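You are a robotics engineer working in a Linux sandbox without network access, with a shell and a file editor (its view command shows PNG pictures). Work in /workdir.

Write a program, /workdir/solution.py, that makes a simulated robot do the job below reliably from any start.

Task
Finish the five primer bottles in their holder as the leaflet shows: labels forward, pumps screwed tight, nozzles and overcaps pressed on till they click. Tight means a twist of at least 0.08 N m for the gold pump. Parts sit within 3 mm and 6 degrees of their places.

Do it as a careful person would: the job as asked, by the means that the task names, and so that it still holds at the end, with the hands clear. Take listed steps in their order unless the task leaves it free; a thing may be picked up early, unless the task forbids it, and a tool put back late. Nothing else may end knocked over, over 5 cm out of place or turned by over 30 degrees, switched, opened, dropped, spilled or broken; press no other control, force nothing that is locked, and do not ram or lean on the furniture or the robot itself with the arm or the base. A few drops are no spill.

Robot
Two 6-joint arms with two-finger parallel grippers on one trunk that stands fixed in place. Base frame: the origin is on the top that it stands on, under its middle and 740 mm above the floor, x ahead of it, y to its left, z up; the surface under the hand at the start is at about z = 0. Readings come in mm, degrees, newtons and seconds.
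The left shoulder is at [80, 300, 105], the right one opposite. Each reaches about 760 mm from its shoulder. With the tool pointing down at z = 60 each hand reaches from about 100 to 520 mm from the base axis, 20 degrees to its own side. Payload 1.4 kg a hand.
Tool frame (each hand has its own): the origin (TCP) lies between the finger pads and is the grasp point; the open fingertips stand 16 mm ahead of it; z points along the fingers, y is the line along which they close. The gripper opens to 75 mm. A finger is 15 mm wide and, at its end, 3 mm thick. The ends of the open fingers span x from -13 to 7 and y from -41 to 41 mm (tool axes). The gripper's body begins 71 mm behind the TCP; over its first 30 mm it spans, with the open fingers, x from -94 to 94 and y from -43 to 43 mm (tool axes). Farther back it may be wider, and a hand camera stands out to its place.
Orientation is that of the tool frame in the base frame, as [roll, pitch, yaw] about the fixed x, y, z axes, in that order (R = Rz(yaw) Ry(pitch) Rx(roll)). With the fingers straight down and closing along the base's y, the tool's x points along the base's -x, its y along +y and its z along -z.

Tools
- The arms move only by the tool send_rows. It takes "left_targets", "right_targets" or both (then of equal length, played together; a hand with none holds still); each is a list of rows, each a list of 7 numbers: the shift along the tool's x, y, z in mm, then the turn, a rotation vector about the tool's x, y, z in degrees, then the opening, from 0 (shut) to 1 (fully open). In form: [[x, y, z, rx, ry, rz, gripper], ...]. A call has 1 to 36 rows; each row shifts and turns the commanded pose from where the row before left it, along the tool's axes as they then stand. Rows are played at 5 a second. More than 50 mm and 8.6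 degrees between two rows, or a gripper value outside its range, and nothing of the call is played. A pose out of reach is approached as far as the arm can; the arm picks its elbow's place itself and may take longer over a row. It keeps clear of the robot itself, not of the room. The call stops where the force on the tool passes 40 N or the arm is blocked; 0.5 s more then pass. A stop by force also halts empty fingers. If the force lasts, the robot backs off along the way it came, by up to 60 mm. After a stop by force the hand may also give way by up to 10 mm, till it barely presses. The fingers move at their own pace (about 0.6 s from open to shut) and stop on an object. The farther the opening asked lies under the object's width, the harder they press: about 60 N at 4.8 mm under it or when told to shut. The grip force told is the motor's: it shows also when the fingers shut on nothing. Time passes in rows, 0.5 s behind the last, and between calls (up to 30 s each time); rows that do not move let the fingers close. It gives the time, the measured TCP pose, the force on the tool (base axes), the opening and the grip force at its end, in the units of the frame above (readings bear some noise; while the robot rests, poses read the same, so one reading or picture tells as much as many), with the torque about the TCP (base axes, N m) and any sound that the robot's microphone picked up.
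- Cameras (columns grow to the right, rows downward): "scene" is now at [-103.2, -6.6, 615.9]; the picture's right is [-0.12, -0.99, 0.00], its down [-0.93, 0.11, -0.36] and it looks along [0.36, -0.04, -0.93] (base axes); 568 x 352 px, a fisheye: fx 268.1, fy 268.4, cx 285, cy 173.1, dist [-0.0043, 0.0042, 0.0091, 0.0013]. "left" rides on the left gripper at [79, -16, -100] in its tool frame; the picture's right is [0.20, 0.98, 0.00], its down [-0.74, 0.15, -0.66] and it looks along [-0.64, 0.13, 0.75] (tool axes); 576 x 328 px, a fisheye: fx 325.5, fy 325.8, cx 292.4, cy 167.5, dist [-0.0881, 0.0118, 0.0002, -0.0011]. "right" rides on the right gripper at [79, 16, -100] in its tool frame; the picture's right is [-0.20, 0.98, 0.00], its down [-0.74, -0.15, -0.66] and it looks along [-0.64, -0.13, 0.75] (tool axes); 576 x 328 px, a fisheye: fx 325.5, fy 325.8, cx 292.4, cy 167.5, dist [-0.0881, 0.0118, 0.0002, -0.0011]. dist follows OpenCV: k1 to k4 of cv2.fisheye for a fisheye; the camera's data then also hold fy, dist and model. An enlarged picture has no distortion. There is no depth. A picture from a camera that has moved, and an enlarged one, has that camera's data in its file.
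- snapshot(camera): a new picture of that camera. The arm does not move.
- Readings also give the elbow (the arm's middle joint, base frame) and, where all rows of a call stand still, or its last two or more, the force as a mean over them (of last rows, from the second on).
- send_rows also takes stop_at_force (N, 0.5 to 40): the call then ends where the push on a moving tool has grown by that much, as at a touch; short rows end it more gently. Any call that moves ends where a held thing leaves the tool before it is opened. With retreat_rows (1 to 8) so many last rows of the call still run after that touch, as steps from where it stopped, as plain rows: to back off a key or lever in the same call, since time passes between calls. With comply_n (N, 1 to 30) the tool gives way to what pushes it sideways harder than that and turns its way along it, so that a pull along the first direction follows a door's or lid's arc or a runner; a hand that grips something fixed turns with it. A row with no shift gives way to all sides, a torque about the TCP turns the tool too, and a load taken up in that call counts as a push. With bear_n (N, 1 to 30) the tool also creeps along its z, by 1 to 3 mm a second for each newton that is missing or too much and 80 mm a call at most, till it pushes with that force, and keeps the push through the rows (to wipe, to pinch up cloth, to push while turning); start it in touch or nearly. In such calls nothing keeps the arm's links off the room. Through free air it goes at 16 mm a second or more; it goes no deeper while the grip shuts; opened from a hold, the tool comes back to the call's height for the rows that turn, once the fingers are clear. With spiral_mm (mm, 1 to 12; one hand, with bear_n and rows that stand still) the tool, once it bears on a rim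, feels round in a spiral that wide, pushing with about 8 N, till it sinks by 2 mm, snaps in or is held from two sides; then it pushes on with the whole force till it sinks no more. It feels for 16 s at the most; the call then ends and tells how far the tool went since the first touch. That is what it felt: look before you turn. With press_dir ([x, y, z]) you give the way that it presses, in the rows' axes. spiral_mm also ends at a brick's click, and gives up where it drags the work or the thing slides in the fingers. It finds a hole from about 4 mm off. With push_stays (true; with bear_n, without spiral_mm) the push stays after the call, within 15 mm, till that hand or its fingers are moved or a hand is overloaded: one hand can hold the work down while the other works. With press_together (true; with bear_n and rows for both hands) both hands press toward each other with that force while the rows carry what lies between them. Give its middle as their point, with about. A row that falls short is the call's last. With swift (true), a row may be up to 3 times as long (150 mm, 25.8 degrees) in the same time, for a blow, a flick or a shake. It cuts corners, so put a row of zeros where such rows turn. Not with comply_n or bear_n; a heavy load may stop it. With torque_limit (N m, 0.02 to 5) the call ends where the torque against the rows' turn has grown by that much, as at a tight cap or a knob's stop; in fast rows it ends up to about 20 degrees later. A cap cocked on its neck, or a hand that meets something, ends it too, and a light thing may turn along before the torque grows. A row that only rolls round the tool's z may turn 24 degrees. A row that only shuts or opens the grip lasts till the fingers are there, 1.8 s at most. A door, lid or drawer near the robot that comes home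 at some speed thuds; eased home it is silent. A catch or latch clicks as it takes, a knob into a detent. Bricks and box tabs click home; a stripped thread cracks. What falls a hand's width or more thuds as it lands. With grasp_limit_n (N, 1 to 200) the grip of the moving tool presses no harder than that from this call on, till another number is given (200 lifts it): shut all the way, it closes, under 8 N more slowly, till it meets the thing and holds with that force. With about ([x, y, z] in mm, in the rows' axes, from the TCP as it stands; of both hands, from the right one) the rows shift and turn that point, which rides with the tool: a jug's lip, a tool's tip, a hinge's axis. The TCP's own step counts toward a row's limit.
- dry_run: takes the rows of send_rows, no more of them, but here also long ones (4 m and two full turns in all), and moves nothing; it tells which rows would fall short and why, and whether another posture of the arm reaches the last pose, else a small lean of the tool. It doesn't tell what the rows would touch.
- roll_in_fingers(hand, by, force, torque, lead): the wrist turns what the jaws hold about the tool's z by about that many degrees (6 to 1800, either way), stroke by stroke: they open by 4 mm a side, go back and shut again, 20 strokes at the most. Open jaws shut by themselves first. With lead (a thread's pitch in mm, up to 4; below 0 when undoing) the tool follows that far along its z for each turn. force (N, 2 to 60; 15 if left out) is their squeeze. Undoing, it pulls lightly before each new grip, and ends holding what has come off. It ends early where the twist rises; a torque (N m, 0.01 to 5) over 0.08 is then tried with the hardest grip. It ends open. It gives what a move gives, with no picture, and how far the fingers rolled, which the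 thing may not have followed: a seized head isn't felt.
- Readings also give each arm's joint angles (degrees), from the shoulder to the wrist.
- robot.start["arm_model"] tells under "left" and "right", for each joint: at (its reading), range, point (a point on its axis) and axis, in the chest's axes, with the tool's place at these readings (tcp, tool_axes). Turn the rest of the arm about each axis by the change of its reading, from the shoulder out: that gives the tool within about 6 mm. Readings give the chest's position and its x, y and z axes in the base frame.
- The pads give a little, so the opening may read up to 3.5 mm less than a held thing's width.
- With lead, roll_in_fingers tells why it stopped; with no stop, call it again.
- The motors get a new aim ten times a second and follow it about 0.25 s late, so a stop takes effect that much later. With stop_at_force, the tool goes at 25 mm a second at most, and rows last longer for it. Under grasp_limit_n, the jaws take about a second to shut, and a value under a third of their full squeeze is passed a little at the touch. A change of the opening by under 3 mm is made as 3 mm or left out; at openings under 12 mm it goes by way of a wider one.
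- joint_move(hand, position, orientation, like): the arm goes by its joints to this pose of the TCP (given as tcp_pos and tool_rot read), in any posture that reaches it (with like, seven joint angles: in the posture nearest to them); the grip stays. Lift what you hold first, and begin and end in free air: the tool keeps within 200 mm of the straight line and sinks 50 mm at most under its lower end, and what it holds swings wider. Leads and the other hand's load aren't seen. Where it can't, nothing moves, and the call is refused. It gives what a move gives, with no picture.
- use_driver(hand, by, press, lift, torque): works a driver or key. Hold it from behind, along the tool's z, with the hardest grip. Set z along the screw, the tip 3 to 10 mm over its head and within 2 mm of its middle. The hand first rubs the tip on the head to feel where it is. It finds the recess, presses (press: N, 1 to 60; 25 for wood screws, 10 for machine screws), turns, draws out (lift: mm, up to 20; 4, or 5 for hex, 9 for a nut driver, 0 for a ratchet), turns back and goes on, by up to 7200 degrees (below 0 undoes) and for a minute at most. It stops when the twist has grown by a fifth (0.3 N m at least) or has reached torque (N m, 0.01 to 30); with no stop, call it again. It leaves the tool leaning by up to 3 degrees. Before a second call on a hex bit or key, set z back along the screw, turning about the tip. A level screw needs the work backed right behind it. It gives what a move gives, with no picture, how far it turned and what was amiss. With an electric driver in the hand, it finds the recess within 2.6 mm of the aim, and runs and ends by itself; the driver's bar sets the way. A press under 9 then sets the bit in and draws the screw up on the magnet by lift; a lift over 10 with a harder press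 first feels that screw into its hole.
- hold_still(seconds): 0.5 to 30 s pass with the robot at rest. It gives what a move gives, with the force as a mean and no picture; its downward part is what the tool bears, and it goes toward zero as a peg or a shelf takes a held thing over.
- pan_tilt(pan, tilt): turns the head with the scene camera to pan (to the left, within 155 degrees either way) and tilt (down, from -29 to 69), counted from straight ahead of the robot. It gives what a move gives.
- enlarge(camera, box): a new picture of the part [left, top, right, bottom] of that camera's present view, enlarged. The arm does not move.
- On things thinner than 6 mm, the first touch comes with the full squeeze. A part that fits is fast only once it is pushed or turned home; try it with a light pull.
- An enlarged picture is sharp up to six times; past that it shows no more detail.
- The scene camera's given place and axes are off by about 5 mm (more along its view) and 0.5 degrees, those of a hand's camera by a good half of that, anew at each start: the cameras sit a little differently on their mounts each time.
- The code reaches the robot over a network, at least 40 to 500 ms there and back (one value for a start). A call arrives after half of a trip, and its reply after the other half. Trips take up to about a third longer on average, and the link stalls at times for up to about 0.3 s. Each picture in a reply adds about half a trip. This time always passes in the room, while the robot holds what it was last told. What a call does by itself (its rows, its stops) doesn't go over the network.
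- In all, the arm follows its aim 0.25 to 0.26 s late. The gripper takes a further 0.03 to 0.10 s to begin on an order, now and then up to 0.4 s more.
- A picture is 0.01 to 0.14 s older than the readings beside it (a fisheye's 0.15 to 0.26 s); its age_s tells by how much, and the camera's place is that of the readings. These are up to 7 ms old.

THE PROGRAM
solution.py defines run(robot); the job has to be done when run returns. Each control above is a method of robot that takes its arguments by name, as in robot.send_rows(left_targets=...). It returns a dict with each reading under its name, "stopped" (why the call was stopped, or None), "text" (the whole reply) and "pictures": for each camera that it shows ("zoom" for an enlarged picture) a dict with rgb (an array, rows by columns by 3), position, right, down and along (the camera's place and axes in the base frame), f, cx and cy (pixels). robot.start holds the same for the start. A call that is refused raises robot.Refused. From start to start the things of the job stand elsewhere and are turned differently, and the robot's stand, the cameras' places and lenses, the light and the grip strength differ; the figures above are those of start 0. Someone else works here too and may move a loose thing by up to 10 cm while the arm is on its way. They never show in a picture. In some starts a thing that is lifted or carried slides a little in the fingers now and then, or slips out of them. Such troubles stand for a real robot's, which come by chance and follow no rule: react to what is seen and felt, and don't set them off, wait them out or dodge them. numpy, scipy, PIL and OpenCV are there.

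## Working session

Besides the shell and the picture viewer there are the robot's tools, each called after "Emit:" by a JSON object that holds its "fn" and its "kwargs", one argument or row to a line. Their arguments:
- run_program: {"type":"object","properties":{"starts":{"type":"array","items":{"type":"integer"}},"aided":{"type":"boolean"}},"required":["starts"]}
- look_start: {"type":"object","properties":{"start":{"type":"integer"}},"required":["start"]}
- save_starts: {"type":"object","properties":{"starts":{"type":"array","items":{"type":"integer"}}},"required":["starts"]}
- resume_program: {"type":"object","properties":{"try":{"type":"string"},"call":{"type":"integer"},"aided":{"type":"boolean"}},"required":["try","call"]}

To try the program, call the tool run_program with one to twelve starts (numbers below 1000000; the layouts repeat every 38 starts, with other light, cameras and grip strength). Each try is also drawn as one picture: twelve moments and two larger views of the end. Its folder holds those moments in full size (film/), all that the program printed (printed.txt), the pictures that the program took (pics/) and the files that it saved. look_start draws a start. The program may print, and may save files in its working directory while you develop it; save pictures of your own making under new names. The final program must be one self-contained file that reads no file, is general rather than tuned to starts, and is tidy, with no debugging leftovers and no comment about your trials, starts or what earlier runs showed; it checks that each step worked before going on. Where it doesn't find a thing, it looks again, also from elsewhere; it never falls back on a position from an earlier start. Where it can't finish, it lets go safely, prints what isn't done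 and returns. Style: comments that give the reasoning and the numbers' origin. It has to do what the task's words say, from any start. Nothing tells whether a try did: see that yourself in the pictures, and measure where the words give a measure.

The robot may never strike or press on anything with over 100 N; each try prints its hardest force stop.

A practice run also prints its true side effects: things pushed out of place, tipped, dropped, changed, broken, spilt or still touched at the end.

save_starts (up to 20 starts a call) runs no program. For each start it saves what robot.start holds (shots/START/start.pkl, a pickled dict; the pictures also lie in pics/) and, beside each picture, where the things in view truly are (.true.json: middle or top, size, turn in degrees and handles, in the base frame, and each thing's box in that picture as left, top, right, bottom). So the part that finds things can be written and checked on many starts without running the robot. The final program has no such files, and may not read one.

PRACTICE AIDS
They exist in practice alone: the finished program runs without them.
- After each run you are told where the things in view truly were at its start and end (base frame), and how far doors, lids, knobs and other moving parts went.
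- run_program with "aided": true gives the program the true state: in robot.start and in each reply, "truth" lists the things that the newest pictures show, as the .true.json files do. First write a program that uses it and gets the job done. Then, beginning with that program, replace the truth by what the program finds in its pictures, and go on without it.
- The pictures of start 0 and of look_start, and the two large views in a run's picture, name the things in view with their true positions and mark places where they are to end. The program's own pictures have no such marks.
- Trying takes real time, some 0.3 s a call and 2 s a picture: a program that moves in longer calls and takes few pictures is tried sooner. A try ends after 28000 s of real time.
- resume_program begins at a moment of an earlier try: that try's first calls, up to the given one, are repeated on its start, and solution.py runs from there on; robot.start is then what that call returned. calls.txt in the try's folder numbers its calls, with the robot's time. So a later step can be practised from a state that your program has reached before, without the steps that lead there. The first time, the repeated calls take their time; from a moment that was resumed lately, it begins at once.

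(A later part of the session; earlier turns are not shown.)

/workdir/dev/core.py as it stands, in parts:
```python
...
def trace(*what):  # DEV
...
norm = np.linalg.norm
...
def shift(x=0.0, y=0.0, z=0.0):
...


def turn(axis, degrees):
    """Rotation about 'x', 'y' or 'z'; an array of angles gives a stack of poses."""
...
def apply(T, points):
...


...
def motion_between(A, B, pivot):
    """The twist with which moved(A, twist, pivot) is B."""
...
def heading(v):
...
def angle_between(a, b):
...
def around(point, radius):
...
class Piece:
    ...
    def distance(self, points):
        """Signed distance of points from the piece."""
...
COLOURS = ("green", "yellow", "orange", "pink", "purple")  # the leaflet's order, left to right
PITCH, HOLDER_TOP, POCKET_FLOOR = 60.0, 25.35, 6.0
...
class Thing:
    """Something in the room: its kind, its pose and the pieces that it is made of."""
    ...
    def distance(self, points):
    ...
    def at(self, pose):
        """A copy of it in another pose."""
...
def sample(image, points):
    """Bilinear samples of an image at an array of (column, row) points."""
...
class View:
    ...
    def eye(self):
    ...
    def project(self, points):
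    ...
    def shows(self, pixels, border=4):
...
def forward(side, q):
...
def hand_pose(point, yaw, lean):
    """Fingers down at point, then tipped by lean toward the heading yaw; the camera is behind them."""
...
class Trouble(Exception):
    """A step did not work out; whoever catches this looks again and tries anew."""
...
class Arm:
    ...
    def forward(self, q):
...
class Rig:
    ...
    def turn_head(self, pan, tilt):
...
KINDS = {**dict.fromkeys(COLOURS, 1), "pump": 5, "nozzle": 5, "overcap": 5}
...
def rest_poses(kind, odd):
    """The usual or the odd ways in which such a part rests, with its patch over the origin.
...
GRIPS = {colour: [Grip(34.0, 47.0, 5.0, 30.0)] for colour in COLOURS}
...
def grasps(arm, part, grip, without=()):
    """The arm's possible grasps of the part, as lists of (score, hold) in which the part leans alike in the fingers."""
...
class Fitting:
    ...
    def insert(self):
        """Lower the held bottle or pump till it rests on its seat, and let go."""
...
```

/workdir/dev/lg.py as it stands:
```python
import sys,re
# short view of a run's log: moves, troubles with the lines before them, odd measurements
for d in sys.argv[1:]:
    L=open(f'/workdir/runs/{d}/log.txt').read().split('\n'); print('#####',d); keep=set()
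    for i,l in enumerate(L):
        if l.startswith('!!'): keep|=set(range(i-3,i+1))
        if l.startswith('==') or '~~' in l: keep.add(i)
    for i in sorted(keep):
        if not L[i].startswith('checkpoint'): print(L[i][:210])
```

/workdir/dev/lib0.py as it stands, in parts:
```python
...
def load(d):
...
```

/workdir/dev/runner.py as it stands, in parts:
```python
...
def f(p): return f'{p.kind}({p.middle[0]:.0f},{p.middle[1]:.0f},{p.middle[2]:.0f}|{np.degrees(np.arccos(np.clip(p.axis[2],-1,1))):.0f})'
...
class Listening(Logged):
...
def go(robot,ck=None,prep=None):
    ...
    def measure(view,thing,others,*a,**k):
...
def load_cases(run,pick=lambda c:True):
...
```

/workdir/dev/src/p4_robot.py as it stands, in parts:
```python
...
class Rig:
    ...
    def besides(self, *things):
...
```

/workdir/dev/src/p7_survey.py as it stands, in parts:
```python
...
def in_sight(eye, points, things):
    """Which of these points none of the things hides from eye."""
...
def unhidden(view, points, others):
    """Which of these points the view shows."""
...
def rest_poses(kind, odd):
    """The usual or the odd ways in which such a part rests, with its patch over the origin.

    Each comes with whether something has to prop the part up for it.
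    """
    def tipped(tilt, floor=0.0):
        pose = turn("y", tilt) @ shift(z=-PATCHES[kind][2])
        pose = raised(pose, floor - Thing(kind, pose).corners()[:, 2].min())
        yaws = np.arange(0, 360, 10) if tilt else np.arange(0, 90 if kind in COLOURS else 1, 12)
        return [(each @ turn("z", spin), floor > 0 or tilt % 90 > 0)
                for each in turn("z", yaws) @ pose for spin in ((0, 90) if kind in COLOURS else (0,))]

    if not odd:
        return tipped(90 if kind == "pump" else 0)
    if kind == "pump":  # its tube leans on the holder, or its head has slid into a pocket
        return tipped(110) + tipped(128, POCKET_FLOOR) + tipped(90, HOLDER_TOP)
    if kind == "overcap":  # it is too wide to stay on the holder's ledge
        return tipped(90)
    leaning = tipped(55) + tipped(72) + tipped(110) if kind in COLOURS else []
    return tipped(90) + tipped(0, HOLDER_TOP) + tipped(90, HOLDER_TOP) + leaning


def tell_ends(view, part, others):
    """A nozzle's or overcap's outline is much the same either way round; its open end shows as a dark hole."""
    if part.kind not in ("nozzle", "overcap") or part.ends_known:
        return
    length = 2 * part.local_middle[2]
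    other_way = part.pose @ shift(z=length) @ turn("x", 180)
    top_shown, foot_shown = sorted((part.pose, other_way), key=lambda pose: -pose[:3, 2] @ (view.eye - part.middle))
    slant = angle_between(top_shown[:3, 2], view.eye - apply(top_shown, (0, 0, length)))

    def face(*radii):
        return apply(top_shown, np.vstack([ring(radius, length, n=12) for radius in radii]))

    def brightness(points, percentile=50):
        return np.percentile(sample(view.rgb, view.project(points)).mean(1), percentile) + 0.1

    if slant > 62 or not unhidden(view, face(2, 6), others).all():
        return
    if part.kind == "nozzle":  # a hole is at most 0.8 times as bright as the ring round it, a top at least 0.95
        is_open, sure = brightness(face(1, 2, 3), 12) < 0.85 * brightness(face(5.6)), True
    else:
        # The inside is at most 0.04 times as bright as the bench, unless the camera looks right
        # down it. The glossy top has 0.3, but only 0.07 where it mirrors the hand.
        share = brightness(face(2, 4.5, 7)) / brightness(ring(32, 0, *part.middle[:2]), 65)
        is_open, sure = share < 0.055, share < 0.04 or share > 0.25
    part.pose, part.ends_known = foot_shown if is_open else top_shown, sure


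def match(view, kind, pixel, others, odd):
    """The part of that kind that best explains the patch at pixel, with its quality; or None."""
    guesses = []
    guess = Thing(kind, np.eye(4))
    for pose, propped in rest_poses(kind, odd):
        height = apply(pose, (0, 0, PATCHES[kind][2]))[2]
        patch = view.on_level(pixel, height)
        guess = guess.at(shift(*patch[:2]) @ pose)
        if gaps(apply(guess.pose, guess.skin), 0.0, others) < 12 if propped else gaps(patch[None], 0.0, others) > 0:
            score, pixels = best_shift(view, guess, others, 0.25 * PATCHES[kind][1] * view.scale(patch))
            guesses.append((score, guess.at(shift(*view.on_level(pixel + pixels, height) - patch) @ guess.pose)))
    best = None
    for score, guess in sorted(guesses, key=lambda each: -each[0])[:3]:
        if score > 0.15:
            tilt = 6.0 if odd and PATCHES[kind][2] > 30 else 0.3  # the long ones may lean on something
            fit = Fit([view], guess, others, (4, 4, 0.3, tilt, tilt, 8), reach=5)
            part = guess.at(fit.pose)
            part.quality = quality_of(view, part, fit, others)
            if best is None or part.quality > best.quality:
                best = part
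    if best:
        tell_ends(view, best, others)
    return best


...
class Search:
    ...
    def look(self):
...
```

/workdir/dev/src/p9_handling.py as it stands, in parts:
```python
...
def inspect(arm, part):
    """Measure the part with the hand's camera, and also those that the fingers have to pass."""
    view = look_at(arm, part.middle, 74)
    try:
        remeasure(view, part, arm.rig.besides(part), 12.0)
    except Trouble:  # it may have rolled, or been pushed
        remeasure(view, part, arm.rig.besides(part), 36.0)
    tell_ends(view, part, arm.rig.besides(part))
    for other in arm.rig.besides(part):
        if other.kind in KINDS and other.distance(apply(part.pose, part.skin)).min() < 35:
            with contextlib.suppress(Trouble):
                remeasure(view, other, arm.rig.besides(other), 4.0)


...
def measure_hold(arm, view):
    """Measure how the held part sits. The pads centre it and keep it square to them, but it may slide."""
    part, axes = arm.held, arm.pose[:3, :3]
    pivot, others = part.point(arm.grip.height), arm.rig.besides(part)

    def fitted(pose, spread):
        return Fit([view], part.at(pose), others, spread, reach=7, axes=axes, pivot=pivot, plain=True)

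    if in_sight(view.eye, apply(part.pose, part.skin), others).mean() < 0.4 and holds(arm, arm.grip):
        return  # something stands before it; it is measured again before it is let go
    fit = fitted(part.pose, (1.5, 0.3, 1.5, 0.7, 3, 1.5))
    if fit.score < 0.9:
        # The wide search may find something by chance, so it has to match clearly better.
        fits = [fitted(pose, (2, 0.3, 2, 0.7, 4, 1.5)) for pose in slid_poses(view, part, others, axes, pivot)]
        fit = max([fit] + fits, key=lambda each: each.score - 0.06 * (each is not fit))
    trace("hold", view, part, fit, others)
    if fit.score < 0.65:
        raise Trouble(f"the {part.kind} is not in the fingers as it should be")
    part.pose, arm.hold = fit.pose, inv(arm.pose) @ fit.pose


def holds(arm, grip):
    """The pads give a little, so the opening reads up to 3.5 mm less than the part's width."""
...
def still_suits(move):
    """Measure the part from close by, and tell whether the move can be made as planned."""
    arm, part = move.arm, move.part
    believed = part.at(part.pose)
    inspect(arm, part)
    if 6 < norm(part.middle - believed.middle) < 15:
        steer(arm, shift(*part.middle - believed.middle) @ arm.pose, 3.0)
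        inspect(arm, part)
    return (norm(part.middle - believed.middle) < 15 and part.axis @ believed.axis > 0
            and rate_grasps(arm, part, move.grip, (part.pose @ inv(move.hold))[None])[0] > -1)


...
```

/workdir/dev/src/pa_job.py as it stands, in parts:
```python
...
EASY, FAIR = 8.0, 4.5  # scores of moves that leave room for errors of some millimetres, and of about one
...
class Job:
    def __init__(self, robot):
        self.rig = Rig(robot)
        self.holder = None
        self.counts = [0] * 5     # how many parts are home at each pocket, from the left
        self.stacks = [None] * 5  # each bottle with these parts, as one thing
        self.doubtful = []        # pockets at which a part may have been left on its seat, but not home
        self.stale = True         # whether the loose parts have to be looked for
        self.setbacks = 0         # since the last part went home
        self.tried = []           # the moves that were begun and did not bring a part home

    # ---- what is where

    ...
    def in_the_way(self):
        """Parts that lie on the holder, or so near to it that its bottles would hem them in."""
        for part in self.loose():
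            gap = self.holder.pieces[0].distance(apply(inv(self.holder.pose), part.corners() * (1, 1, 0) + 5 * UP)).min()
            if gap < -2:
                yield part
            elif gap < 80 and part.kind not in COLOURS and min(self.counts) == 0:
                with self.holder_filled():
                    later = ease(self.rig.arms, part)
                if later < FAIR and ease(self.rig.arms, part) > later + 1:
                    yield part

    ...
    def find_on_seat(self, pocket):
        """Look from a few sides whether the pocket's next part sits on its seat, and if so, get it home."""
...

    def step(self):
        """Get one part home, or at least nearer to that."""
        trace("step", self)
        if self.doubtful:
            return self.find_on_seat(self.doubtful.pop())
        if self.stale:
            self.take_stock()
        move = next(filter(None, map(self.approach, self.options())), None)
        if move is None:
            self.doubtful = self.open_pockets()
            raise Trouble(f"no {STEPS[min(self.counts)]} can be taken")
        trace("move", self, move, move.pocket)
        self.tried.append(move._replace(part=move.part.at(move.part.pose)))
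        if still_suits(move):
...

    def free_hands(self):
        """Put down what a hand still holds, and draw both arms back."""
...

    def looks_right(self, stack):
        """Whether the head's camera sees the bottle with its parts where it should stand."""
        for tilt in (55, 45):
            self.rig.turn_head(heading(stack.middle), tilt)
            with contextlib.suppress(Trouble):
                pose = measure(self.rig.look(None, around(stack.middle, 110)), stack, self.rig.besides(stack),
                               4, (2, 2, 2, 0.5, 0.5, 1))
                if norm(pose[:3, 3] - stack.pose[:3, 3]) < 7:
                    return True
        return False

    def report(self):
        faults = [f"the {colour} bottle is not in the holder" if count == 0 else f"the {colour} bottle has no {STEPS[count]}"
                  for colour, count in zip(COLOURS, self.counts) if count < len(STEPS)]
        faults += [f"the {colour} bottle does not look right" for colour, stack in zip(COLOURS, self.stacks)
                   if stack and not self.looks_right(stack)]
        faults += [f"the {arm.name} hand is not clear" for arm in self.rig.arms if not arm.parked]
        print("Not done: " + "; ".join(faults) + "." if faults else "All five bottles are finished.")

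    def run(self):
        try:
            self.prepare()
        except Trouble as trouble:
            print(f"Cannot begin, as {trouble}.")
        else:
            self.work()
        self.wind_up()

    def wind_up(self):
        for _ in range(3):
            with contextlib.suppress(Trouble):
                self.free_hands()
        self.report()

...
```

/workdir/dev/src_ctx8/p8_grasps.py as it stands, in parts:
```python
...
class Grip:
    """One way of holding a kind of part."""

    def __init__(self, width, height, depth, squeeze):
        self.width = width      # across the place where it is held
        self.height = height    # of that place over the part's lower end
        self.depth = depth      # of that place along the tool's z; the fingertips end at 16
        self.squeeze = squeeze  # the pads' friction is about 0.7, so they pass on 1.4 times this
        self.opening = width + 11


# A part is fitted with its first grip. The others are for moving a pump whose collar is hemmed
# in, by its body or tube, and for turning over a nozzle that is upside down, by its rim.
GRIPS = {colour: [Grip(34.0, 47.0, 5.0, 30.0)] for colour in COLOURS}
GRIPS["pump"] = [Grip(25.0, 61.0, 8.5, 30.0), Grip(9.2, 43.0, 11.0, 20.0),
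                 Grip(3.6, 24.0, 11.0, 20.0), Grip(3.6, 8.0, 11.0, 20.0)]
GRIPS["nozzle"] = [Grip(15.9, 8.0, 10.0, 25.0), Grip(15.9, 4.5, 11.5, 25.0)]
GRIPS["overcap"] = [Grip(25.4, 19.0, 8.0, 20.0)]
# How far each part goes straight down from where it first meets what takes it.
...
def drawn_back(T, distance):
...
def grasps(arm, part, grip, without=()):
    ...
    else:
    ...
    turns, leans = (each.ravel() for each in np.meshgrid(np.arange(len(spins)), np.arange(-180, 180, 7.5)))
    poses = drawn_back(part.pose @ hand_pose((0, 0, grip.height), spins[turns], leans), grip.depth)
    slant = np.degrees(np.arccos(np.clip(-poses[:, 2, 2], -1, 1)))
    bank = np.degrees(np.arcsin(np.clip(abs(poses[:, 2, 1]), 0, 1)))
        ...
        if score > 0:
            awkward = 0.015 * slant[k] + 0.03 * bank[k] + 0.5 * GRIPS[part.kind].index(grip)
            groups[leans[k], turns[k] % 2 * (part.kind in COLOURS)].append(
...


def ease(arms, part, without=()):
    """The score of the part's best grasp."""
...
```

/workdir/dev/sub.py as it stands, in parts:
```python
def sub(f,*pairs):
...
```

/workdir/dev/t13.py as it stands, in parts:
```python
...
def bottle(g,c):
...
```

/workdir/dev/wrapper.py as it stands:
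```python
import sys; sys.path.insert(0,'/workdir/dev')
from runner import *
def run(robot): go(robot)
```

```bash
cd /workdir/dev; cp -r src src_ctx9; cat sub.py; cat > t64.py <<'E'
# how often is there no grasp for a part that touches the holder, the rack, an arm's foot?
from runner import *
job=pickle.load(open('/workdir/runs/037_start2/ck173.pkl','rb')); g=job.rig
g.things=[t for t in g.things if t.kind not in KINDS and t.kind!='stack']
rng=np.random.default_rng(1); kind=sys.argv[1]; N=int(sys.argv[2])
walls=[t for t in g.things if t.kind in('holder','rack')]
res=[]
while len(res)<N:
    poses=rest_poses(kind,False); pose=poses[rng.integers(len(poses))][0]
    p=Thing(kind,shift(rng.uniform(180,540),rng.uniform(-400,160))@turn('z',rng.uniform(0,360))@pose)
    pts=apply(p.pose,np.vstack([p.skin,[(0,0,h) for h in np.linspace(1,2*p.local_middle[2]-1,20)]]))
    d=[w.distance(pts).min() for w in walls]
    if not 0<min(d)<3 or any(t.distance(pts).min()<0 for t in g.things): continue
    g.things.append(p); e=[max((gr[0][0] for a in g.arms for gr in grasps(a,p,grip)),default=0) for grip in GRIPS[kind]]; g.things.pop()
    res.append(max(e))
    if max(e)<2: print(f(p),walls[np.argmin(d)].kind,round(heading(p.axis)),np.round(d,1),np.round(e,1))
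res=np.array(res); print(kind,'none',(res<=0).mean(),'<2',(res<2).mean(),'<4.5',(res<4.5).mean())
E
time python t64.py pump 150 & (python t64.py nozzle 60; python t64.py overcap 60; python t64.py green 60) > o1.txt; wait; cat o1.txt
```

```text
def sub(f,*pairs):
    f='/workdir/dev/src/'+f; s=open(f).read()
    for a,b in zip(pairs[::2],pairs[1::2]):
        assert s.count(a)==1,(f,a,s.count(a)); s=s.replace(a,b)
    open(f,'w').write(s)
pump(349,-41,12|90) holder 69 [  0.7 192.6] [1.8 0.  0.  0. ]
pump(420,-330,12|90) rack -15 [86.7  2.4] [0 0 0 0]
pump(313,-226,12|90) holder -18 [ 0.9 28. ] [0 0 0 0]
pump(233,-280,12|90) rack 78 [32.4  0.3] [0.2 0.  0.  0.9]
pump(274,-329,12|90) rack -22 [82.1  1.3] [0 0 0 0]
pump(326,-261,12|90) rack 174 [16.4  1.6] [0.  0.  0.3 0. ]
pump(203,-309,12|90) rack 170 [80.   1.5] [0 0 0 0]
pump(240,-269,12|90) rack 52 [18.7  1. ] [1.2 0.  0.  0. ]
pump(402,-327,12|90) rack -14 [85.   0.7] [0 0 0 0]
pump none 0.03333333333333333 <2 0.06 <4.5 0.17333333333333334
nozzle(341,-192,7|0) holder 0 [ 2.1 74.5] [1.8 1.8]
nozzle(258,-168,7|0) holder 0 [ 1.8 98.3] [1.  1.2]
nozzle(251,-264,7|0) rack 0 [30.1  2.2] [1.6 1.8]
nozzle(259,-203,7|0) holder 0 [ 0.7 62.6] [1.6 0. ]
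nozzle(259,-64,7|0) holder 0 [  1.4 201.7] [1.3 1.2]
nozzle(340,-75,7|0) holder 0 [  1.2 191.8] [0 0]
nozzle(258,-122,7|0) holder 0 [  1.6 144.4] [1.8 1.8]
nozzle(487,-316,7|0) rack 0 [149.2   0.3] [0 0]
nozzle(351,-265,7|0) rack 0 [34.5  0.9] [0. 0.]
nozzle(341,64,7|0) holder 0 [  1.  330.5] [1.5 1.5]
nozzle(258,-132,7|0) holder 0 [  2.5 134.1] [0.9 0.9]
nozzle(259,-29,7|0) holder 0 [  1.  236.7] [0. 0.]
nozzle(258,-173,7|0) holder 0 [ 1.  92.8] [0 0]
nozzle(230,-315,7|0) rack 0 [78.1  1.7] [0 0]
nozzle(309,-264,7|0) rack 0 [26.6  2.1] [0.9 1. ]
nozzle(426,-323,7|0) rack 0 [108.4   0.7] [0.5 0.5]
nozzle(461,-266,7|0) rack 0 [122.3   1.3] [0.2 0.4]
nozzle(260,2,7|0) holder 0 [  1.4 268.9] [0.3 0.2]
nozzle(485,-319,7|0) rack 0 [147.4   0.5] [0 0]
nozzle(340,31,7|0) holder 0 [  0.3 297.5] [0 0]
nozzle(341,84,7|0) holder 0 [  1.  350.5] [0.6 0.5]
nozzle(340,-177,7|0) holder 0 [ 1.6 89.1] [1.3 1.2]
nozzle(258,-73,7|0) holder 0 [  2.5 193.1] [1.4 1.3]
nozzle(329,106,7|0) holder 0 [  0.3 372.4] [0 0]
nozzle(258,-125,7|0) holder 0 [  1.5 140.7] [0.2 0.2]
nozzle(340,33,7|0) holder 0 [  0.1 299.7] [0 0]
nozzle(340,-96,7|0) holder 0 [  0.5 170.4] [1.4 1.3]
nozzle(351,-324,7|0) rack 0 [87.1  2.8] [1.5 1.7]
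nozzle(340,-80,7|0) holder 0 [  0.3 186.5] [0.2 0.2]
nozzle(270,-264,7|0) rack 0 [27.2  1.8] [0.5 0.6]
nozzle(208,-308,7|0) rack 0 [74.8  0.5] [0.9 1.1]
nozzle(261,-207,7|0) holder 0 [ 0.6 59.1] [1.6 0. ]
nozzle(313,-265,7|0) rack 0 [27.3  1.2] [0.1 0.3]
nozzle(382,-265,7|0) rack 0 [51.8  1.3] [0.8 0.9]
nozzle(259,8,7|0) holder 0 [  1.9 274.3] [1.5 1.4]
nozzle(277,108,7|0) holder 0 [  1.4 373.6] [0 0]
nozzle(341,-6,7|0) holder 0 [  1.3 260.2] [1.7 1.6]
nozzle(260,-61,7|0) holder 0 [  0.3 204.8] [0 0]
nozzle(340,-16,7|0) holder 0 [  0.8 250.4] [0 0]
nozzle(318,-229,7|0) holder 0 [ 0.1 37.9] [1.6 1.5]
nozzle(341,25,7|0) holder 0 [  1.5 291. ] [0.2 0.2]
nozzle(340,-77,7|0) holder 0 [  0.2 189.3] [0.6 0.6]
nozzle(322,113,7|0) holder 0 [  1.9 380. ] [0 0]
nozzle(341,-20,7|0) holder 0 [  1.2 246.8] [0.4 0.3]
nozzle none 0.2 <2 0.7333333333333333 <4.5 0.9333333333333333
overcap(202,-294,15|0) rack 0 [72.   0.6] [2.]
overcap none 0.0 <2 0.016666666666666666 <4.5 0.18333333333333332
green(206,-313,38|0) rack 0 [71.7  0.2] [2.]
green(453,-338,38|0) rack 0 [119.4   0.4] [0]
green(316,-337,38|0) rack 0 [84.8  0.4] [1.6]
green none 0.016666666666666666 <2 0.05 <4.5 0.15
real	0m50.545s
user	0m44.336s
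sys	0m0.147s
```

```bash
cd /workdir/dev; python - <<'E'
from sub import sub
sub('p8_grasps.py',
'''    def __init__(self, width, height, depth, squeeze):
        self.width = width      # across the place where it is held
        self.height = height    # of that place over the part's lower end
        self.depth = depth      # of that place along the tool's z; the fingertips end at 16
        self.squeeze = squeeze  # the pads' friction is about 0.7, so they pass on 1.4 times this
        self.opening = width + 11
''','''    def __init__(self, width, height, depth, squeeze, aside=0.0, play=11.0):
        self.width = width      # across the place where it is held
        self.height = height    # of that place over the part's lower end
        self.depth = depth      # of that place along the tool's z; the fingertips end at 16
        self.aside = aside      # of that place along the tool's x; the pads end at 6.5
        self.squeeze = squeeze  # the pads' friction is about 0.7, so they pass on 1.4 times this
        self.opening = width + play
''',
'''# A part is fitted with its first grip. The others are for moving a pump whose collar is hemmed
# in, by its body or tube, and for turning over a nozzle that is upside down, by its rim.
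GRIPS = {colour: [Grip(34.0, 47.0, 5.0, 30.0)] for colour in COLOURS}
GRIPS["pump"] = [Grip(25.0, 61.0, 8.5, 30.0), Grip(9.2, 43.0, 11.0, 20.0),
                 Grip(3.6, 24.0, 11.0, 20.0), Grip(3.6, 8.0, 11.0, 20.0)]
GRIPS["nozzle"] = [Grip(15.9, 8.0, 10.0, 25.0), Grip(15.9, 4.5, 11.5, 25.0)]
''','''# A part is fitted with its first grip. The others are for moving one that is hemmed in: a bottle by
# its neck; a pump by its body, tube or stem; a nozzle by its rim (also to turn it over) or with the pads' edge.
GRIPS = {colour: [Grip(34.0, 47.0, 5.0, 30.0), Grip(17.4, 69.5, 11.0, 30.0)] for colour in COLOURS}
GRIPS["pump"] = [Grip(25.0, 61.0, 8.5, 30.0), Grip(9.2, 43.0, 11.0, 20.0), Grip(3.6, 24.0, 12.0, 20.0, play=8.5),
                 Grip(3.6, 5.0, 12.0, 20.0, play=8.5), Grip(5.0, 82.5, 12.0, 20.0, aside=3.0, play=7.5)]
GRIPS["nozzle"] = [Grip(15.9, 8.0, 10.0, 25.0), Grip(15.9, 4.5, 11.5, 25.0), Grip(15.9, 9.0, 11.5, 25.0, aside=3.0)]
''',
'''    poses = drawn_back(part.pose @ hand_pose((0, 0, grip.height), spins[turns], leans), grip.depth)
''','''    poses = part.pose @ hand_pose((0, 0, grip.height), spins[turns], leans) @ shift(-grip.aside, 0, -grip.depth)
''',
'''0.5 * GRIPS[part.kind].index(grip)''','''0.8 * (grip is not GRIPS[part.kind][0])''')
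E
python build.py; time python t64.py pump 300 & (python t64.py nozzle 60;  python t64.py green 100) > o1.txt; wait; cat o1.txt
```

```text
pump(203,-309,12|90) rack 170 [80.   1.5] [0 0 0 0 0]
pump(237,-268,12|90) rack -174 [32.5  1.3] [0.  0.  0.  0.  0.6]
pump(183,-312,12|90) rack 7 [72.2  0.7] [0.  0.  0.  1.8 0. ]
pump(255,-164,12|90) holder -96 [ 0.8 67.2] [0.  0.  0.5 0.  1.9]
pump(424,-325,12|90) rack -170 [87.1  0.1] [0 0 0 0 0]
pump(453,-332,12|90) rack -150 [109.7   2.4] [1.1 0.  0.  0.  0. ]
pump none 0.006666666666666667 <2 0.02 <4.5 0.07333333333333333
nozzle(259,-203,7|0) holder 0 [ 0.7 62.6] [1.6 0.  1.8]
nozzle(487,-316,7|0) rack 0 [149.2   0.3] [0 0 0]
nozzle(230,-315,7|0) rack 0 [78.1  1.7] [0.  0.  0.8]
nozzle(261,-207,7|0) holder 0 [ 0.6 59.1] [1.6 0.  1.3]
nozzle(277,108,7|0) holder 0 [  1.4 373.6] [0 0 0]
nozzle(322,113,7|0) holder 0 [  1.9 380. ] [0 0 0]
nozzle none 0.05 <2 0.1 <4.5 0.6333333333333333
green(206,-313,38|0) rack 0 [71.7  0.2] [2. 0.]
green(453,-338,38|0) rack 0 [119.4   0.4] [0 0]
green(316,-337,38|0) rack 0 [84.8  0.4] [1.6 0. ]
green none 0.01 <2 0.03 <4.5 0.16
real	1m45.005s
user	1m39.746s
sys	0m0.213s
```

```bash
cd /workdir/dev; python - <<'E'
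from sub import sub
sub('p8_grasps.py',
'''# A part is fitted with its first grip. The others are for moving one that is hemmed in: a bottle by
# its neck; a pump by its body, tube or stem; a nozzle by its rim (also to turn it over) or with the pads' edge.
GRIPS = {colour: [Grip(34.0, 47.0, 5.0, 30.0), Grip(17.4, 69.5, 11.0, 30.0)] for colour in COLOURS}
''','''# A part is fitted with its first grip. The others are for moving one that is hemmed in: a pump by
# its body, tube or stem, and a nozzle by its rim (also to turn it over) or with the pads' edge.
GRIPS = {colour: [Grip(34.0, 47.0, 5.0, 30.0)] for colour in COLOURS}
''')
sub('p7_survey.py',
'''def match(view, kind, pixel, others, odd):''','''def label_evidence(view, bottle, others):
    """Above 0 if the view shows labels where the bottle's pose has them, below 0 if they are on the other two sides.

    Across a label's upper and lower edge ln(RGB) changes by 0.5 or more, on a bare side by 0.15 at the most.
    """
    evidence = 0.0
    for k in range(4):
        side = bottle.pose @ turn("z", 90 * k)
        inner, outer = (apply(side, [(17.3, y, z) for y in range(-10, 11, 4) for z in heights])
                        for heights in ((30.2, 47.6), (24.7, 53.1)))
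        shown = unhidden(view, inner, others) & unhidden(view, outer, others)
        if shown.sum() >= 4 and angle_between(side[:3, 0], view.eye - inner.mean(0)) < 78:
            inside, outside = (np.log(sample(view.rgb, view.project(points[shown])) + 4) for points in (inner, outer))
            evidence += (-1) ** k * min(norm(np.median(inside - outside, 0)) - 0.3, 0.3)
    return evidence


def tell_way_round(view, part, others):
    """Correct what the outline alone hardly shows."""
    if part.kind in COLOURS and label_evidence(view, part, others) < 0:
        part.pose = part.pose @ turn("z", 90)
    elif part.kind in ("nozzle", "overcap") and not part.ends_known:
        tell_ends(view, part, others)


def match(view, kind, pixel, others, odd):''',
'''    if part.kind not in ("nozzle", "overcap") or part.ends_known:
        return
    length''','''    length''',
'''        tell_ends(view, best, others)''','''        tell_way_round(view, best, others)''',
'''    leaning = tipped(55) + tipped(72) + tipped(110) if kind in COLOURS else []
    return tipped(90) + tipped(0, HOLDER_TOP) + tipped(90, HOLDER_TOP) + leaning
''','''    in_pocket = tipped(0, POCKET_FLOOR) + (tipped(55) + tipped(72) + tipped(110) if kind in COLOURS else [])
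    return tipped(90) + tipped(0, HOLDER_TOP) + tipped(90, HOLDER_TOP) + in_pocket
''')
sub('p9_handling.py',
'''    tell_ends(view, part, arm.rig.besides(part))''','''    tell_way_round(view, part, arm.rig.besides(part))''',
'''    if in_sight(view.eye, apply(part.pose, part.skin), others).mean() < 0.4 and holds(arm, arm.grip):
        return  # something stands before it; it is measured again before it is let go
    fit = fitted(part.pose, (1.5, 0.3, 1.5, 0.7, 3, 1.5))
''','''    fit = fitted(part.pose, (1.5, 0.3, 1.5, 0.7, 3, 1.5))
    if (not fit.count or in_sight(view.eye, apply(part.pose, part.skin), others).mean() < 0.4) and holds(arm, arm.grip):
        return  # something stands before it; it is measured again before it is let go
''',
'''    return (norm(part.middle - believed.middle) < 15 and part.axis @ believed.axis > 0
''','''    change = motion_between(believed.pose, part.pose, believed.middle)
    return (norm(change[:3]) < 15 and norm(change[3:]) < 60
''')
sub('pa_job.py',
'''if later < FAIR and ease(self.rig.arms, part) > later + 1:''','''if later < FAIR and ease(self.rig.arms, part) > 1.25 * later:''')
E
grep -n "def " src/p4_robot.py; grep -n "def locate" -A32 src/p6_calibration.py
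```

```text
30:    def __init__(self, rig, name):
41:    def set_errors(self, errors):
46:    def bias(self, q):
50:    def frames(self, q):
53:    def forward(self, q):
56:    def inverse(self, T):
59:    def room(self, q):
63:    def read_q(self):
67:    def q(self):
71:    def pose(self):
75:    def width(self):
79:    def parked(self):
82:    def note(self, read):
89:    def motors_at(self, q):
94:    def body(self, with_camera=True, q=None):
100:    def rows_to(self, aims):
108:    def aims_along(self, corners, pace=lambda q: 1.0):
127:    def __init__(self, robot):
137:    def tool_reading(self, name):
142:    def call(self, control, **arguments):
156:    def play(self, aims, **options):
172:    def besides(self, *things):
175:    def turn_head(self, pan, tilt):
179:    def look(self, arm, points):
11:def locate(view, thing, others, reach, twists=(0.0,)):
12-    """Slide a thing, at its height, by up to reach mm to where it matches the view best."""
13-    best_score, best_pose = -1.0, thing.pose
14-    for twist in twists:
15-        turned = thing.at(moved(thing.pose, (0, 0, 0, 0, 0, twist), thing.middle))
16-        score, pixels = best_shift(view, turned, others, reach * view.scale(thing.middle))
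17-        if score > best_score:
18-            middle = view.on_level(view.project(thing.middle) + pixels, thing.middle[2])
19-            best_score, best_pose = score, shift(*middle - thing.middle) @ turned.pose
20-    return best_pose
21-
22-
23-class Sighting:
24-    """One view of a mark; it tells how the mark would seem to lie there if given values were true."""
25-
26-    def __init__(self, rig, arm, view, columns):
27-        self.arm, self.columns, self.believed = arm, columns, view.pose
28-        if arm is None:
29-            self.given = view.pose @ inv(rig.head_error)
30-        else:
31-            self.read_q, self.play = arm.read_q, arm.play
32-            self.torques = gravity_torques(arm.side, self.read_q)
33-        self.pose = self.pivot = self.whiten = None
34-
35-    def seeming_pose(self, values):
36-        if self.arm is None:
37-            camera = self.given @ step(values[:6])
38-        else:
39-            q = self.read_q + values[OFFSET] + values[FLEX] * self.torques - values[PLAY] * self.play
40-            tool = moved(forward(self.arm.side, q), values[FOOT], arm_base(self.arm.side))
41-            camera = tool @ self.arm.given_mount @ step(values[MOUNT])
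42-        return self.believed @ inv(camera) @ flat_pose(*values[-3:])
43-
```

```bash
cd /workdir/dev; python - <<'E'
from sub import sub
sub('p7_survey.py',
'''tipped(0, POCKET_FLOOR) + (tipped(55) + tipped(72) + tipped(110) if kind in COLOURS else [])''',
'''tipped(0, POCKET_FLOOR) + tipped(55) + tipped(72) + tipped(110) if kind in COLOURS else []''')
sub('pa_job.py',
'''    def looks_right(self, stack):
        """Whether the head's camera sees the bottle with its parts where it should stand."""
        for tilt in (55, 45):
            self.rig.turn_head(heading(stack.middle), tilt)
            with contextlib.suppress(Trouble):
                pose = measure(self.rig.look(None, around(stack.middle, 110)), stack, self.rig.besides(stack),
                               4, (2, 2, 2, 0.5, 0.5, 1))
                if norm(pose[:3, 3] - stack.pose[:3, 3]) < 7:
                    return True
        return False

''','',
'''    def step(self):
        """Get one part home, or at least nearer to that."""
        trace("step", self)
        if self.doubtful:
            return self.find_on_seat(self.doubtful.pop())
''','''    def looks_right(self, stack):
        """Whether the head's camera sees the bottle with its parts where it should stand, label forward."""
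        others = self.rig.besides(stack)
        for tilt in (55, 45):
            self.rig.turn_head(heading(stack.middle), tilt)
            view = self.rig.look(None, around(stack.middle, 110))
            with contextlib.suppress(Trouble):
                seen = stack.at(measure(view, stack, others, 4, (2, 2, 2, 0.5, 0.5, 1)))
                trace("label", label_evidence(view, seen, others))
                if norm(seen.middle - stack.middle) < 7 and label_evidence(view, seen, others) > 0:
                    return True
        return False

    def check_bottles(self):
        """Before the pumps go on, a bottle that does not look right can still count as loose again."""
        self.free_hands()
        self.checks_left -= 1
        for pocket, stack in enumerate(self.stacks):
            if not self.looks_right(stack):
                self.rig.things.remove(stack)
                self.stacks[pocket], self.counts[pocket] = None, 0
        if min(self.counts) == 0:
            raise Trouble("a bottle does not stand in its pocket with its label forward")
        self.checks_left = 0

    def step(self):
        """Get one part home, or at least nearer to that."""
        trace("step", self)
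        if self.doubtful:
            return self.find_on_seat(self.doubtful.pop())
        if self.counts == [1] * 5 and self.checks_left:
            self.check_bottles()
''',
'''        self.tried = []           # the moves that were begun and did not bring a part home
''','''        self.tried = []           # the moves that were begun and did not bring a part home
        self.checks_left = 2      # of the row of bare bottles
''')
E
python build.py; cat > t65.py <<'E'
from runner import *
# label evidence on stored views: bottles measured by hand (truth unknown), and final head views
for run in sys.argv[1:]:
    out=[]
    for c in load_cases(run,lambda c:c['what']=='measure' and (c['thing'][0] in COLOURS or c['thing'][0]=='stack')):
        if c['thing'].kind=='stack' and c['view'].eye[2]<500: continue
        try: pose=core.measure(c['view'],c['thing'],c['others'],*c['a'],**c['k'])
        except Trouble: continue
        out.append(f"{c['n']}{c['thing'].kind[:2]}:{label_evidence(c['view'],c['thing'].at(pose),c['others']):.2f}")
    print(run,*out)
E
python t65.py 037_start2 037_start3 037_start4 037_start5; grep -n "checkpoint\|^==" ../runs/037_start4/log.txt | head -20; cat exp_cal.py | head -60
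```

```text
037_start2 147gr:0.29 173gr:0.25 176ye:0.28 202ye:0.25 205or:0.30 233or:0.30 236pi:0.30 266pi:0.30 271pu:0.29 292pu:0.24 1503st:0.30 1506st:0.30 1509st:0.30 1512st:0.30 1515st:0.30
037_start3 98gr:0.30 126gr:0.30 129ye:0.29 129pu:0.00 148ye:0.26 151or:0.28 151pu:0.58 177or:0.22 180pi:0.28 205pi:0.25 208pu:0.28 232pu:0.28 985st:0.50 988st:0.30 991st:0.30 994st:0.30 997st:0.30
037_start4 144gr:0.30 144ye:0.30 165gr:0.30 168ye:0.27 191ye:0.23 194or:0.28 224or:0.25 227pi:0.28 252pi:0.26 255pu:-0.26 280pu:-0.24 1064st:0.53 1067st:0.51 1070st:0.30 1073st:0.30 1076st:-0.24
037_start5 98gr:0.30 119gr:0.30 122ye:0.30 122or:0.54 141ye:0.30 144or:0.29 174or:0.17 177pi:0.27 201pi:0.21 204pu:0.30 230pu:0.30 962st:0.30 965st:0.30 968st:0.30 971st:0.30 974st:0.30
1:checkpoint 79
3:== [143 199s 150r] green(323,450,38|0) l slant8 bank0 w34 s11.7 -> 0 [0, 0, 0, 0, 0]
18:checkpoint 165
19:== [167 228s 173r] yellow(281,509,38|1) l slant8 bank0 w34 s11.6 -> 1 [1, 0, 0, 0, 0]
33:checkpoint 191
34:== [193 263s 199r] orange(463,312,38|0) l slant23 bank0 w34 s11.5 -> 2 [1, 1, 0, 0, 0]
50:checkpoint 224
51:== [226 306s 230r] pink(27,475,38|0) l slant0 bank0 w34 s11.4 -> 3 [1, 1, 1, 0, 0]
65:checkpoint 252
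66:== [254 343s 258r] purple(360,529,38|0) l slant8 bank0 w34 s11.4 -> 4 [1, 1, 1, 1, 0]
80:checkpoint 280
81:== [284 382s 286r] pump(135,12,12|90) r slant45 bank0 w25 s10.0 -> 3 [1, 1, 1, 1, 1]
105:checkpoint 355
106:== [357 512s 381r] pump(403,291,12|90) l slant7 bank0 w25 s8.5 -> pump(150,-60,12|90) [1, 1, 1, 2, 1]
113:checkpoint 375
114:== [379 546s 404r] pump(150,-61,12|90) r slant22 bank0 w25 s11.3 -> 1 [1, 1, 1, 2, 1]
138:checkpoint 447
139:== [449 677s 497r] pump(263,41,12|90) l slant32 bank12 w4 s6.9 -> pump(225,-135,12|90) [1, 2, 1, 2, 1]
146:checkpoint 473
147:== [477 716s 522r] pump(225,-136,12|90) r slant22 bank0 w25 s10.9 -> 2 [1, 2, 1, 2, 1]
"""Common start of experiments: calibrate, and take the parts from the stored truth."""
from core import *
from harness import *
import os,warnings; warnings.simplefilter('ignore')
np.set_printoptions(precision=1,suppress=True,linewidth=200)
LOG=None
def log(*a):
    global LOG
    if LOG is None: LOG=open('log.txt','w')
    print(*a,file=LOG,flush=True)
def truth_parts(st):
    parts=[]
    for t in truth_of(st):
        k=t['name'].split(); k=k[0] if k[-1]=='bottle' else k[-1]; c=np.array(t['centre'],float)
        if k=='pump': parts.append(Thing(k,shift(*c)@turn('z',t['yaw']+90)@turn('y',90)@shift(z=-43)))
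        else: parts.append(Thing(k,shift(c[0],c[1],0)@turn('z',t['yaw']+90)))
    return parts
def setup(robot):
    st=int(os.getcwd().split('start')[-1]); g=Rig(robot); record_views(g,robot)
    g.play({a:a.aims_along([PARKED],1) for a in g.arms})
    sq=np.array([(1,1,0),(1,-1,0),(-1,1,0),(-1,-1,0)])
    g.turn_head(0,58); v=g.look(None,np.array([300,50,0])+sq*(100,480,0))
    H=find_holder([v]); H.pose=Fit([v],H,[],[10,10,.01,.01,.01,3],reach=8).pose
    K=Thing('rack',H.pose@shift(60,-240))
    g.things=[H,K,*[Thing('robot',np.eye(4),p) for p in TRUNK]]+[Thing('other',H.pose,p) for p in FITTINGS]
    cal=Calibration(g,[H,K]); robot.tag='cal'
    for pan in (30,0,-30):
        g.turn_head(pan,58); cal.sight(None,g.look(None,np.vstack([H.corners(),K.corners()])))
    g.things.append(find_leaflet([v],H))
    for a in g.arms:
        cal.run(a,9); travel(a,PARKED)
    g.cal,g.H,g.K=cal,H,K
    robot.tag='survey'; survey(g,H,KINDS,8); g.parts=[t for t in g.things if t.kind in KINDS]
    log('sightings',[(type(s).__name__[0],s.arm and s.arm.name[0]) for s in cal.sightings])
    log('rack',twist_of(inv(H.pose)@K.pose),'holder',twist_of(H.pose))
    for a in g.arms: log(a.name,a.errors[OFFSET],a.errors[MOUNT],a.errors[FOOT])
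    log('checkpoint at call',robot.n)
    checkpoint(g,g,'rig.pkl')
    return g
from dbg import overlay
class Tracer:
    def __init__(s,g,robot): s.g,s.robot,s.ims=g,robot,[]; HOOK[:]=[s]
    def __call__(s,what,*a):
        n=s.robot.n
        if what in('measure','hold'):
            view,thing,fit,others=a; d=motion_between(thing.pose,fit.pose,fit.pivot)
            if what=='hold': arm=[x for x in s.g.arms if x.held is thing][0]; d=np.kron(np.eye(2),arm.pose[:3,:3].T)@d
            log(f'  [{n}] {what} {thing.kind} score {fit.score:.2f} seen {fit.seen:.2f} moved',d)
            s.show(view,[thing.at(fit.pose)],others,f'{n} {what} {fit.score:.2f}')
        elif what=='gripped': log(f'  [{n}] gripped width',a[0].width,'force',s.g.readings[a[0].name+'_finger_force'])
        elif what=='match': pass
        else: log(f'  [{n}]',what,*a)
    def show(s,view,things,others=(),text=''):
        os.makedirs('dbg',exist_ok=True); cv2.imwrite(f'dbg/{s.robot.n:04d}_{len(s.ims)%10}.jpg',overlay(view,things,others,text=text)); s.ims.append(1)
def resume(robot,path):
    g=pickle.load(open(path,'rb')); g.robot=robot; g.readings=robot.start; record_views(g,robot); return g
def brief(r):
    keep=[l for l in r['text'].split('\n') if not any(k in l for k in('_tcp_pos','tool_rot','joint angles','elbow','chest','head pan','joints allow','clock','_ft_force','wrist_torque','gripper_width','finger_force','mean force'))]
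    return f"stopped={r['stopped']} "+' | '.join(keep)
def felt(a,r): return np.array(r[a.name+'_ft_force']),np.array(r[a.name+'_wrist_torque'])*100
```

```bash
cd /workdir; cat > solution.py <<'E'
import sys; sys.path.insert(0,'/workdir/dev')
from runner import *
def prep(job):
    job.checks_left=2; core.MOST_STEPS=6
def run(robot): go(robot,ck='/workdir/runs/037_start4/ck280.pkl',prep=prep)
E
```

```text
(no output)
```

Emit:
{"fn": "resume_program", "kwargs": {
  "try": "037_start4",
  "call": 280
}}

```text
start 4: the program ran to its end; ended at 817 s after 302 calls; force stops 0; side effects: none; picture: runs/038_start4/film.png
truly, at the start (base frame, mm): green primer bottle middle [325.0, 449.0, 38.0], turned -85.0 degrees; yellow primer bottle middle [284.0, 508.0, 38.0], turned 161.0 degrees; orange primer bottle middle [465.0, 311.0, 38.0], turned 64.0 degrees; pink primer bottle middle [28.0, 477.0, 38.0], turned 12.0 degrees; purple primer bottle middle [362.0, 528.0, 38.0], turned 25.0 degrees; gold pump middle [406.0, 291.0, 12.0], turned -38.0 degrees; white nozzle middle [210.0, 376.0, 7.0], turned -67.0 degrees; round overcap middle [347.0, 30.0, 15.0], turned 135.0 degrees; gold pump middle [306.0, -209.0, 12.0], turned 177.0 degrees; white nozzle middle [474.0, 384.0, 7.0], turned -128.0 degrees; round overcap middle [468.0, 156.0, 15.0], turned 46.0 degrees; gold pump middle [137.0, 12.0, 12.0], turned -176.0 degrees; white nozzle middle [115.0, 105.0, 7.0], turned 10.0 degrees; round overcap middle [410.0, 134.0, 15.0], turned 33.0 degrees; gold pump middle [265.0, 41.0, 12.0], turned -154.0 degrees; white nozzle middle [476.0, 54.0, 7.0], turned -26.0 degrees
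truly, at the end (base frame, mm): green primer bottle middle [302.0, 320.0, 44.0], turned -90.0 degrees; yellow primer bottle middle [301.0, 260.0, 44.0], turned 90.0 degrees; orange primer bottle middle [301.0, 200.0, 44.0], turned -90.0 degrees; pink primer bottle middle [301.0, 140.0, 44.0], turned -88.0 degrees; purple primer bottle middle [301.0, 80.0, 44.0], turned 89.0 degrees; gold pump middle [302.0, 320.0, 60.0], turned -120.0 degrees; white nozzle middle [210.0, 376.0, 7.0], turned -67.0 degrees; round overcap middle [347.0, 30.0, 15.0], turned 135.0 degrees; gold pump middle [306.0, -209.0, 12.0], turned 177.0 degrees; white nozzle middle [474.0, 384.0, 7.0], turned -128.0 degrees; round overcap middle [468.0, 156.0, 15.0], turned 46.0 degrees; gold pump middle [301.0, 140.0, 60.0], turned -163.0 degrees; round overcap middle [410.0, 134.0, 15.0], turned 33.0 degrees; gold pump middle [227.0, -134.0, 12.0], turned 49.0 degrees; white nozzle middle [476.0, 54.0, 7.0], turned -26.0 degrees; round overcap middle [435.0, -106.0, 15.0], turned -95.0 degrees
Looking again, as a bottle does not stand in its pocket with its label forward.
Not done: the green bottle has no nozzle; the yellow bottle has no pump; the orange bottle has no pump; the pink bottle has no nozzle; the purple bottle has no pump.
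```

```bash
cd /workdir/dev; python lg.py 038_start4 | grep -v "File " | cut -c1-330 | head -30; cp wrapper.py ../solution.py
```

```text
##### 038_start4
  [20] label -0.23330772
  [23] measure stack score 0.60 seen 0.50 moved [-0.1 -1.1 -1.   0.1 -0.1  0.5]
  [23] label -0.22614929
!! [303 389s 17r] a bottle does not stand in its pocket with its label forward | stopped=None 5.41 times; it has an f, cx and cy of its own
== [324 432s 67r] purple(303,81,38|0) l slant0 bank0 w34 s10.9 -> purple(165,150,38|0) [1, 1, 1, 1, 0]
== [348 464s 91r] purple(165,150,38|0) l slant7 bank0 w34 s11.4 -> 4 [1, 1, 1, 1, 0]
== [394 509s 129r] pump(403,291,12|90) l slant19 bank12 w25 s8.6 -> 0 [1, 1, 1, 1, 1]
== [466 637s 227r] pump(135,13,12|90) r slant45 bank0 w25 s10.0 -> 3 [2, 1, 1, 1, 1]
== [538 771s 353r] pump(264,42,12|90) r slant12 bank12 w4 s7.7 -> pump(225,-135,12|90) [2, 1, 1, 2, 1]
```

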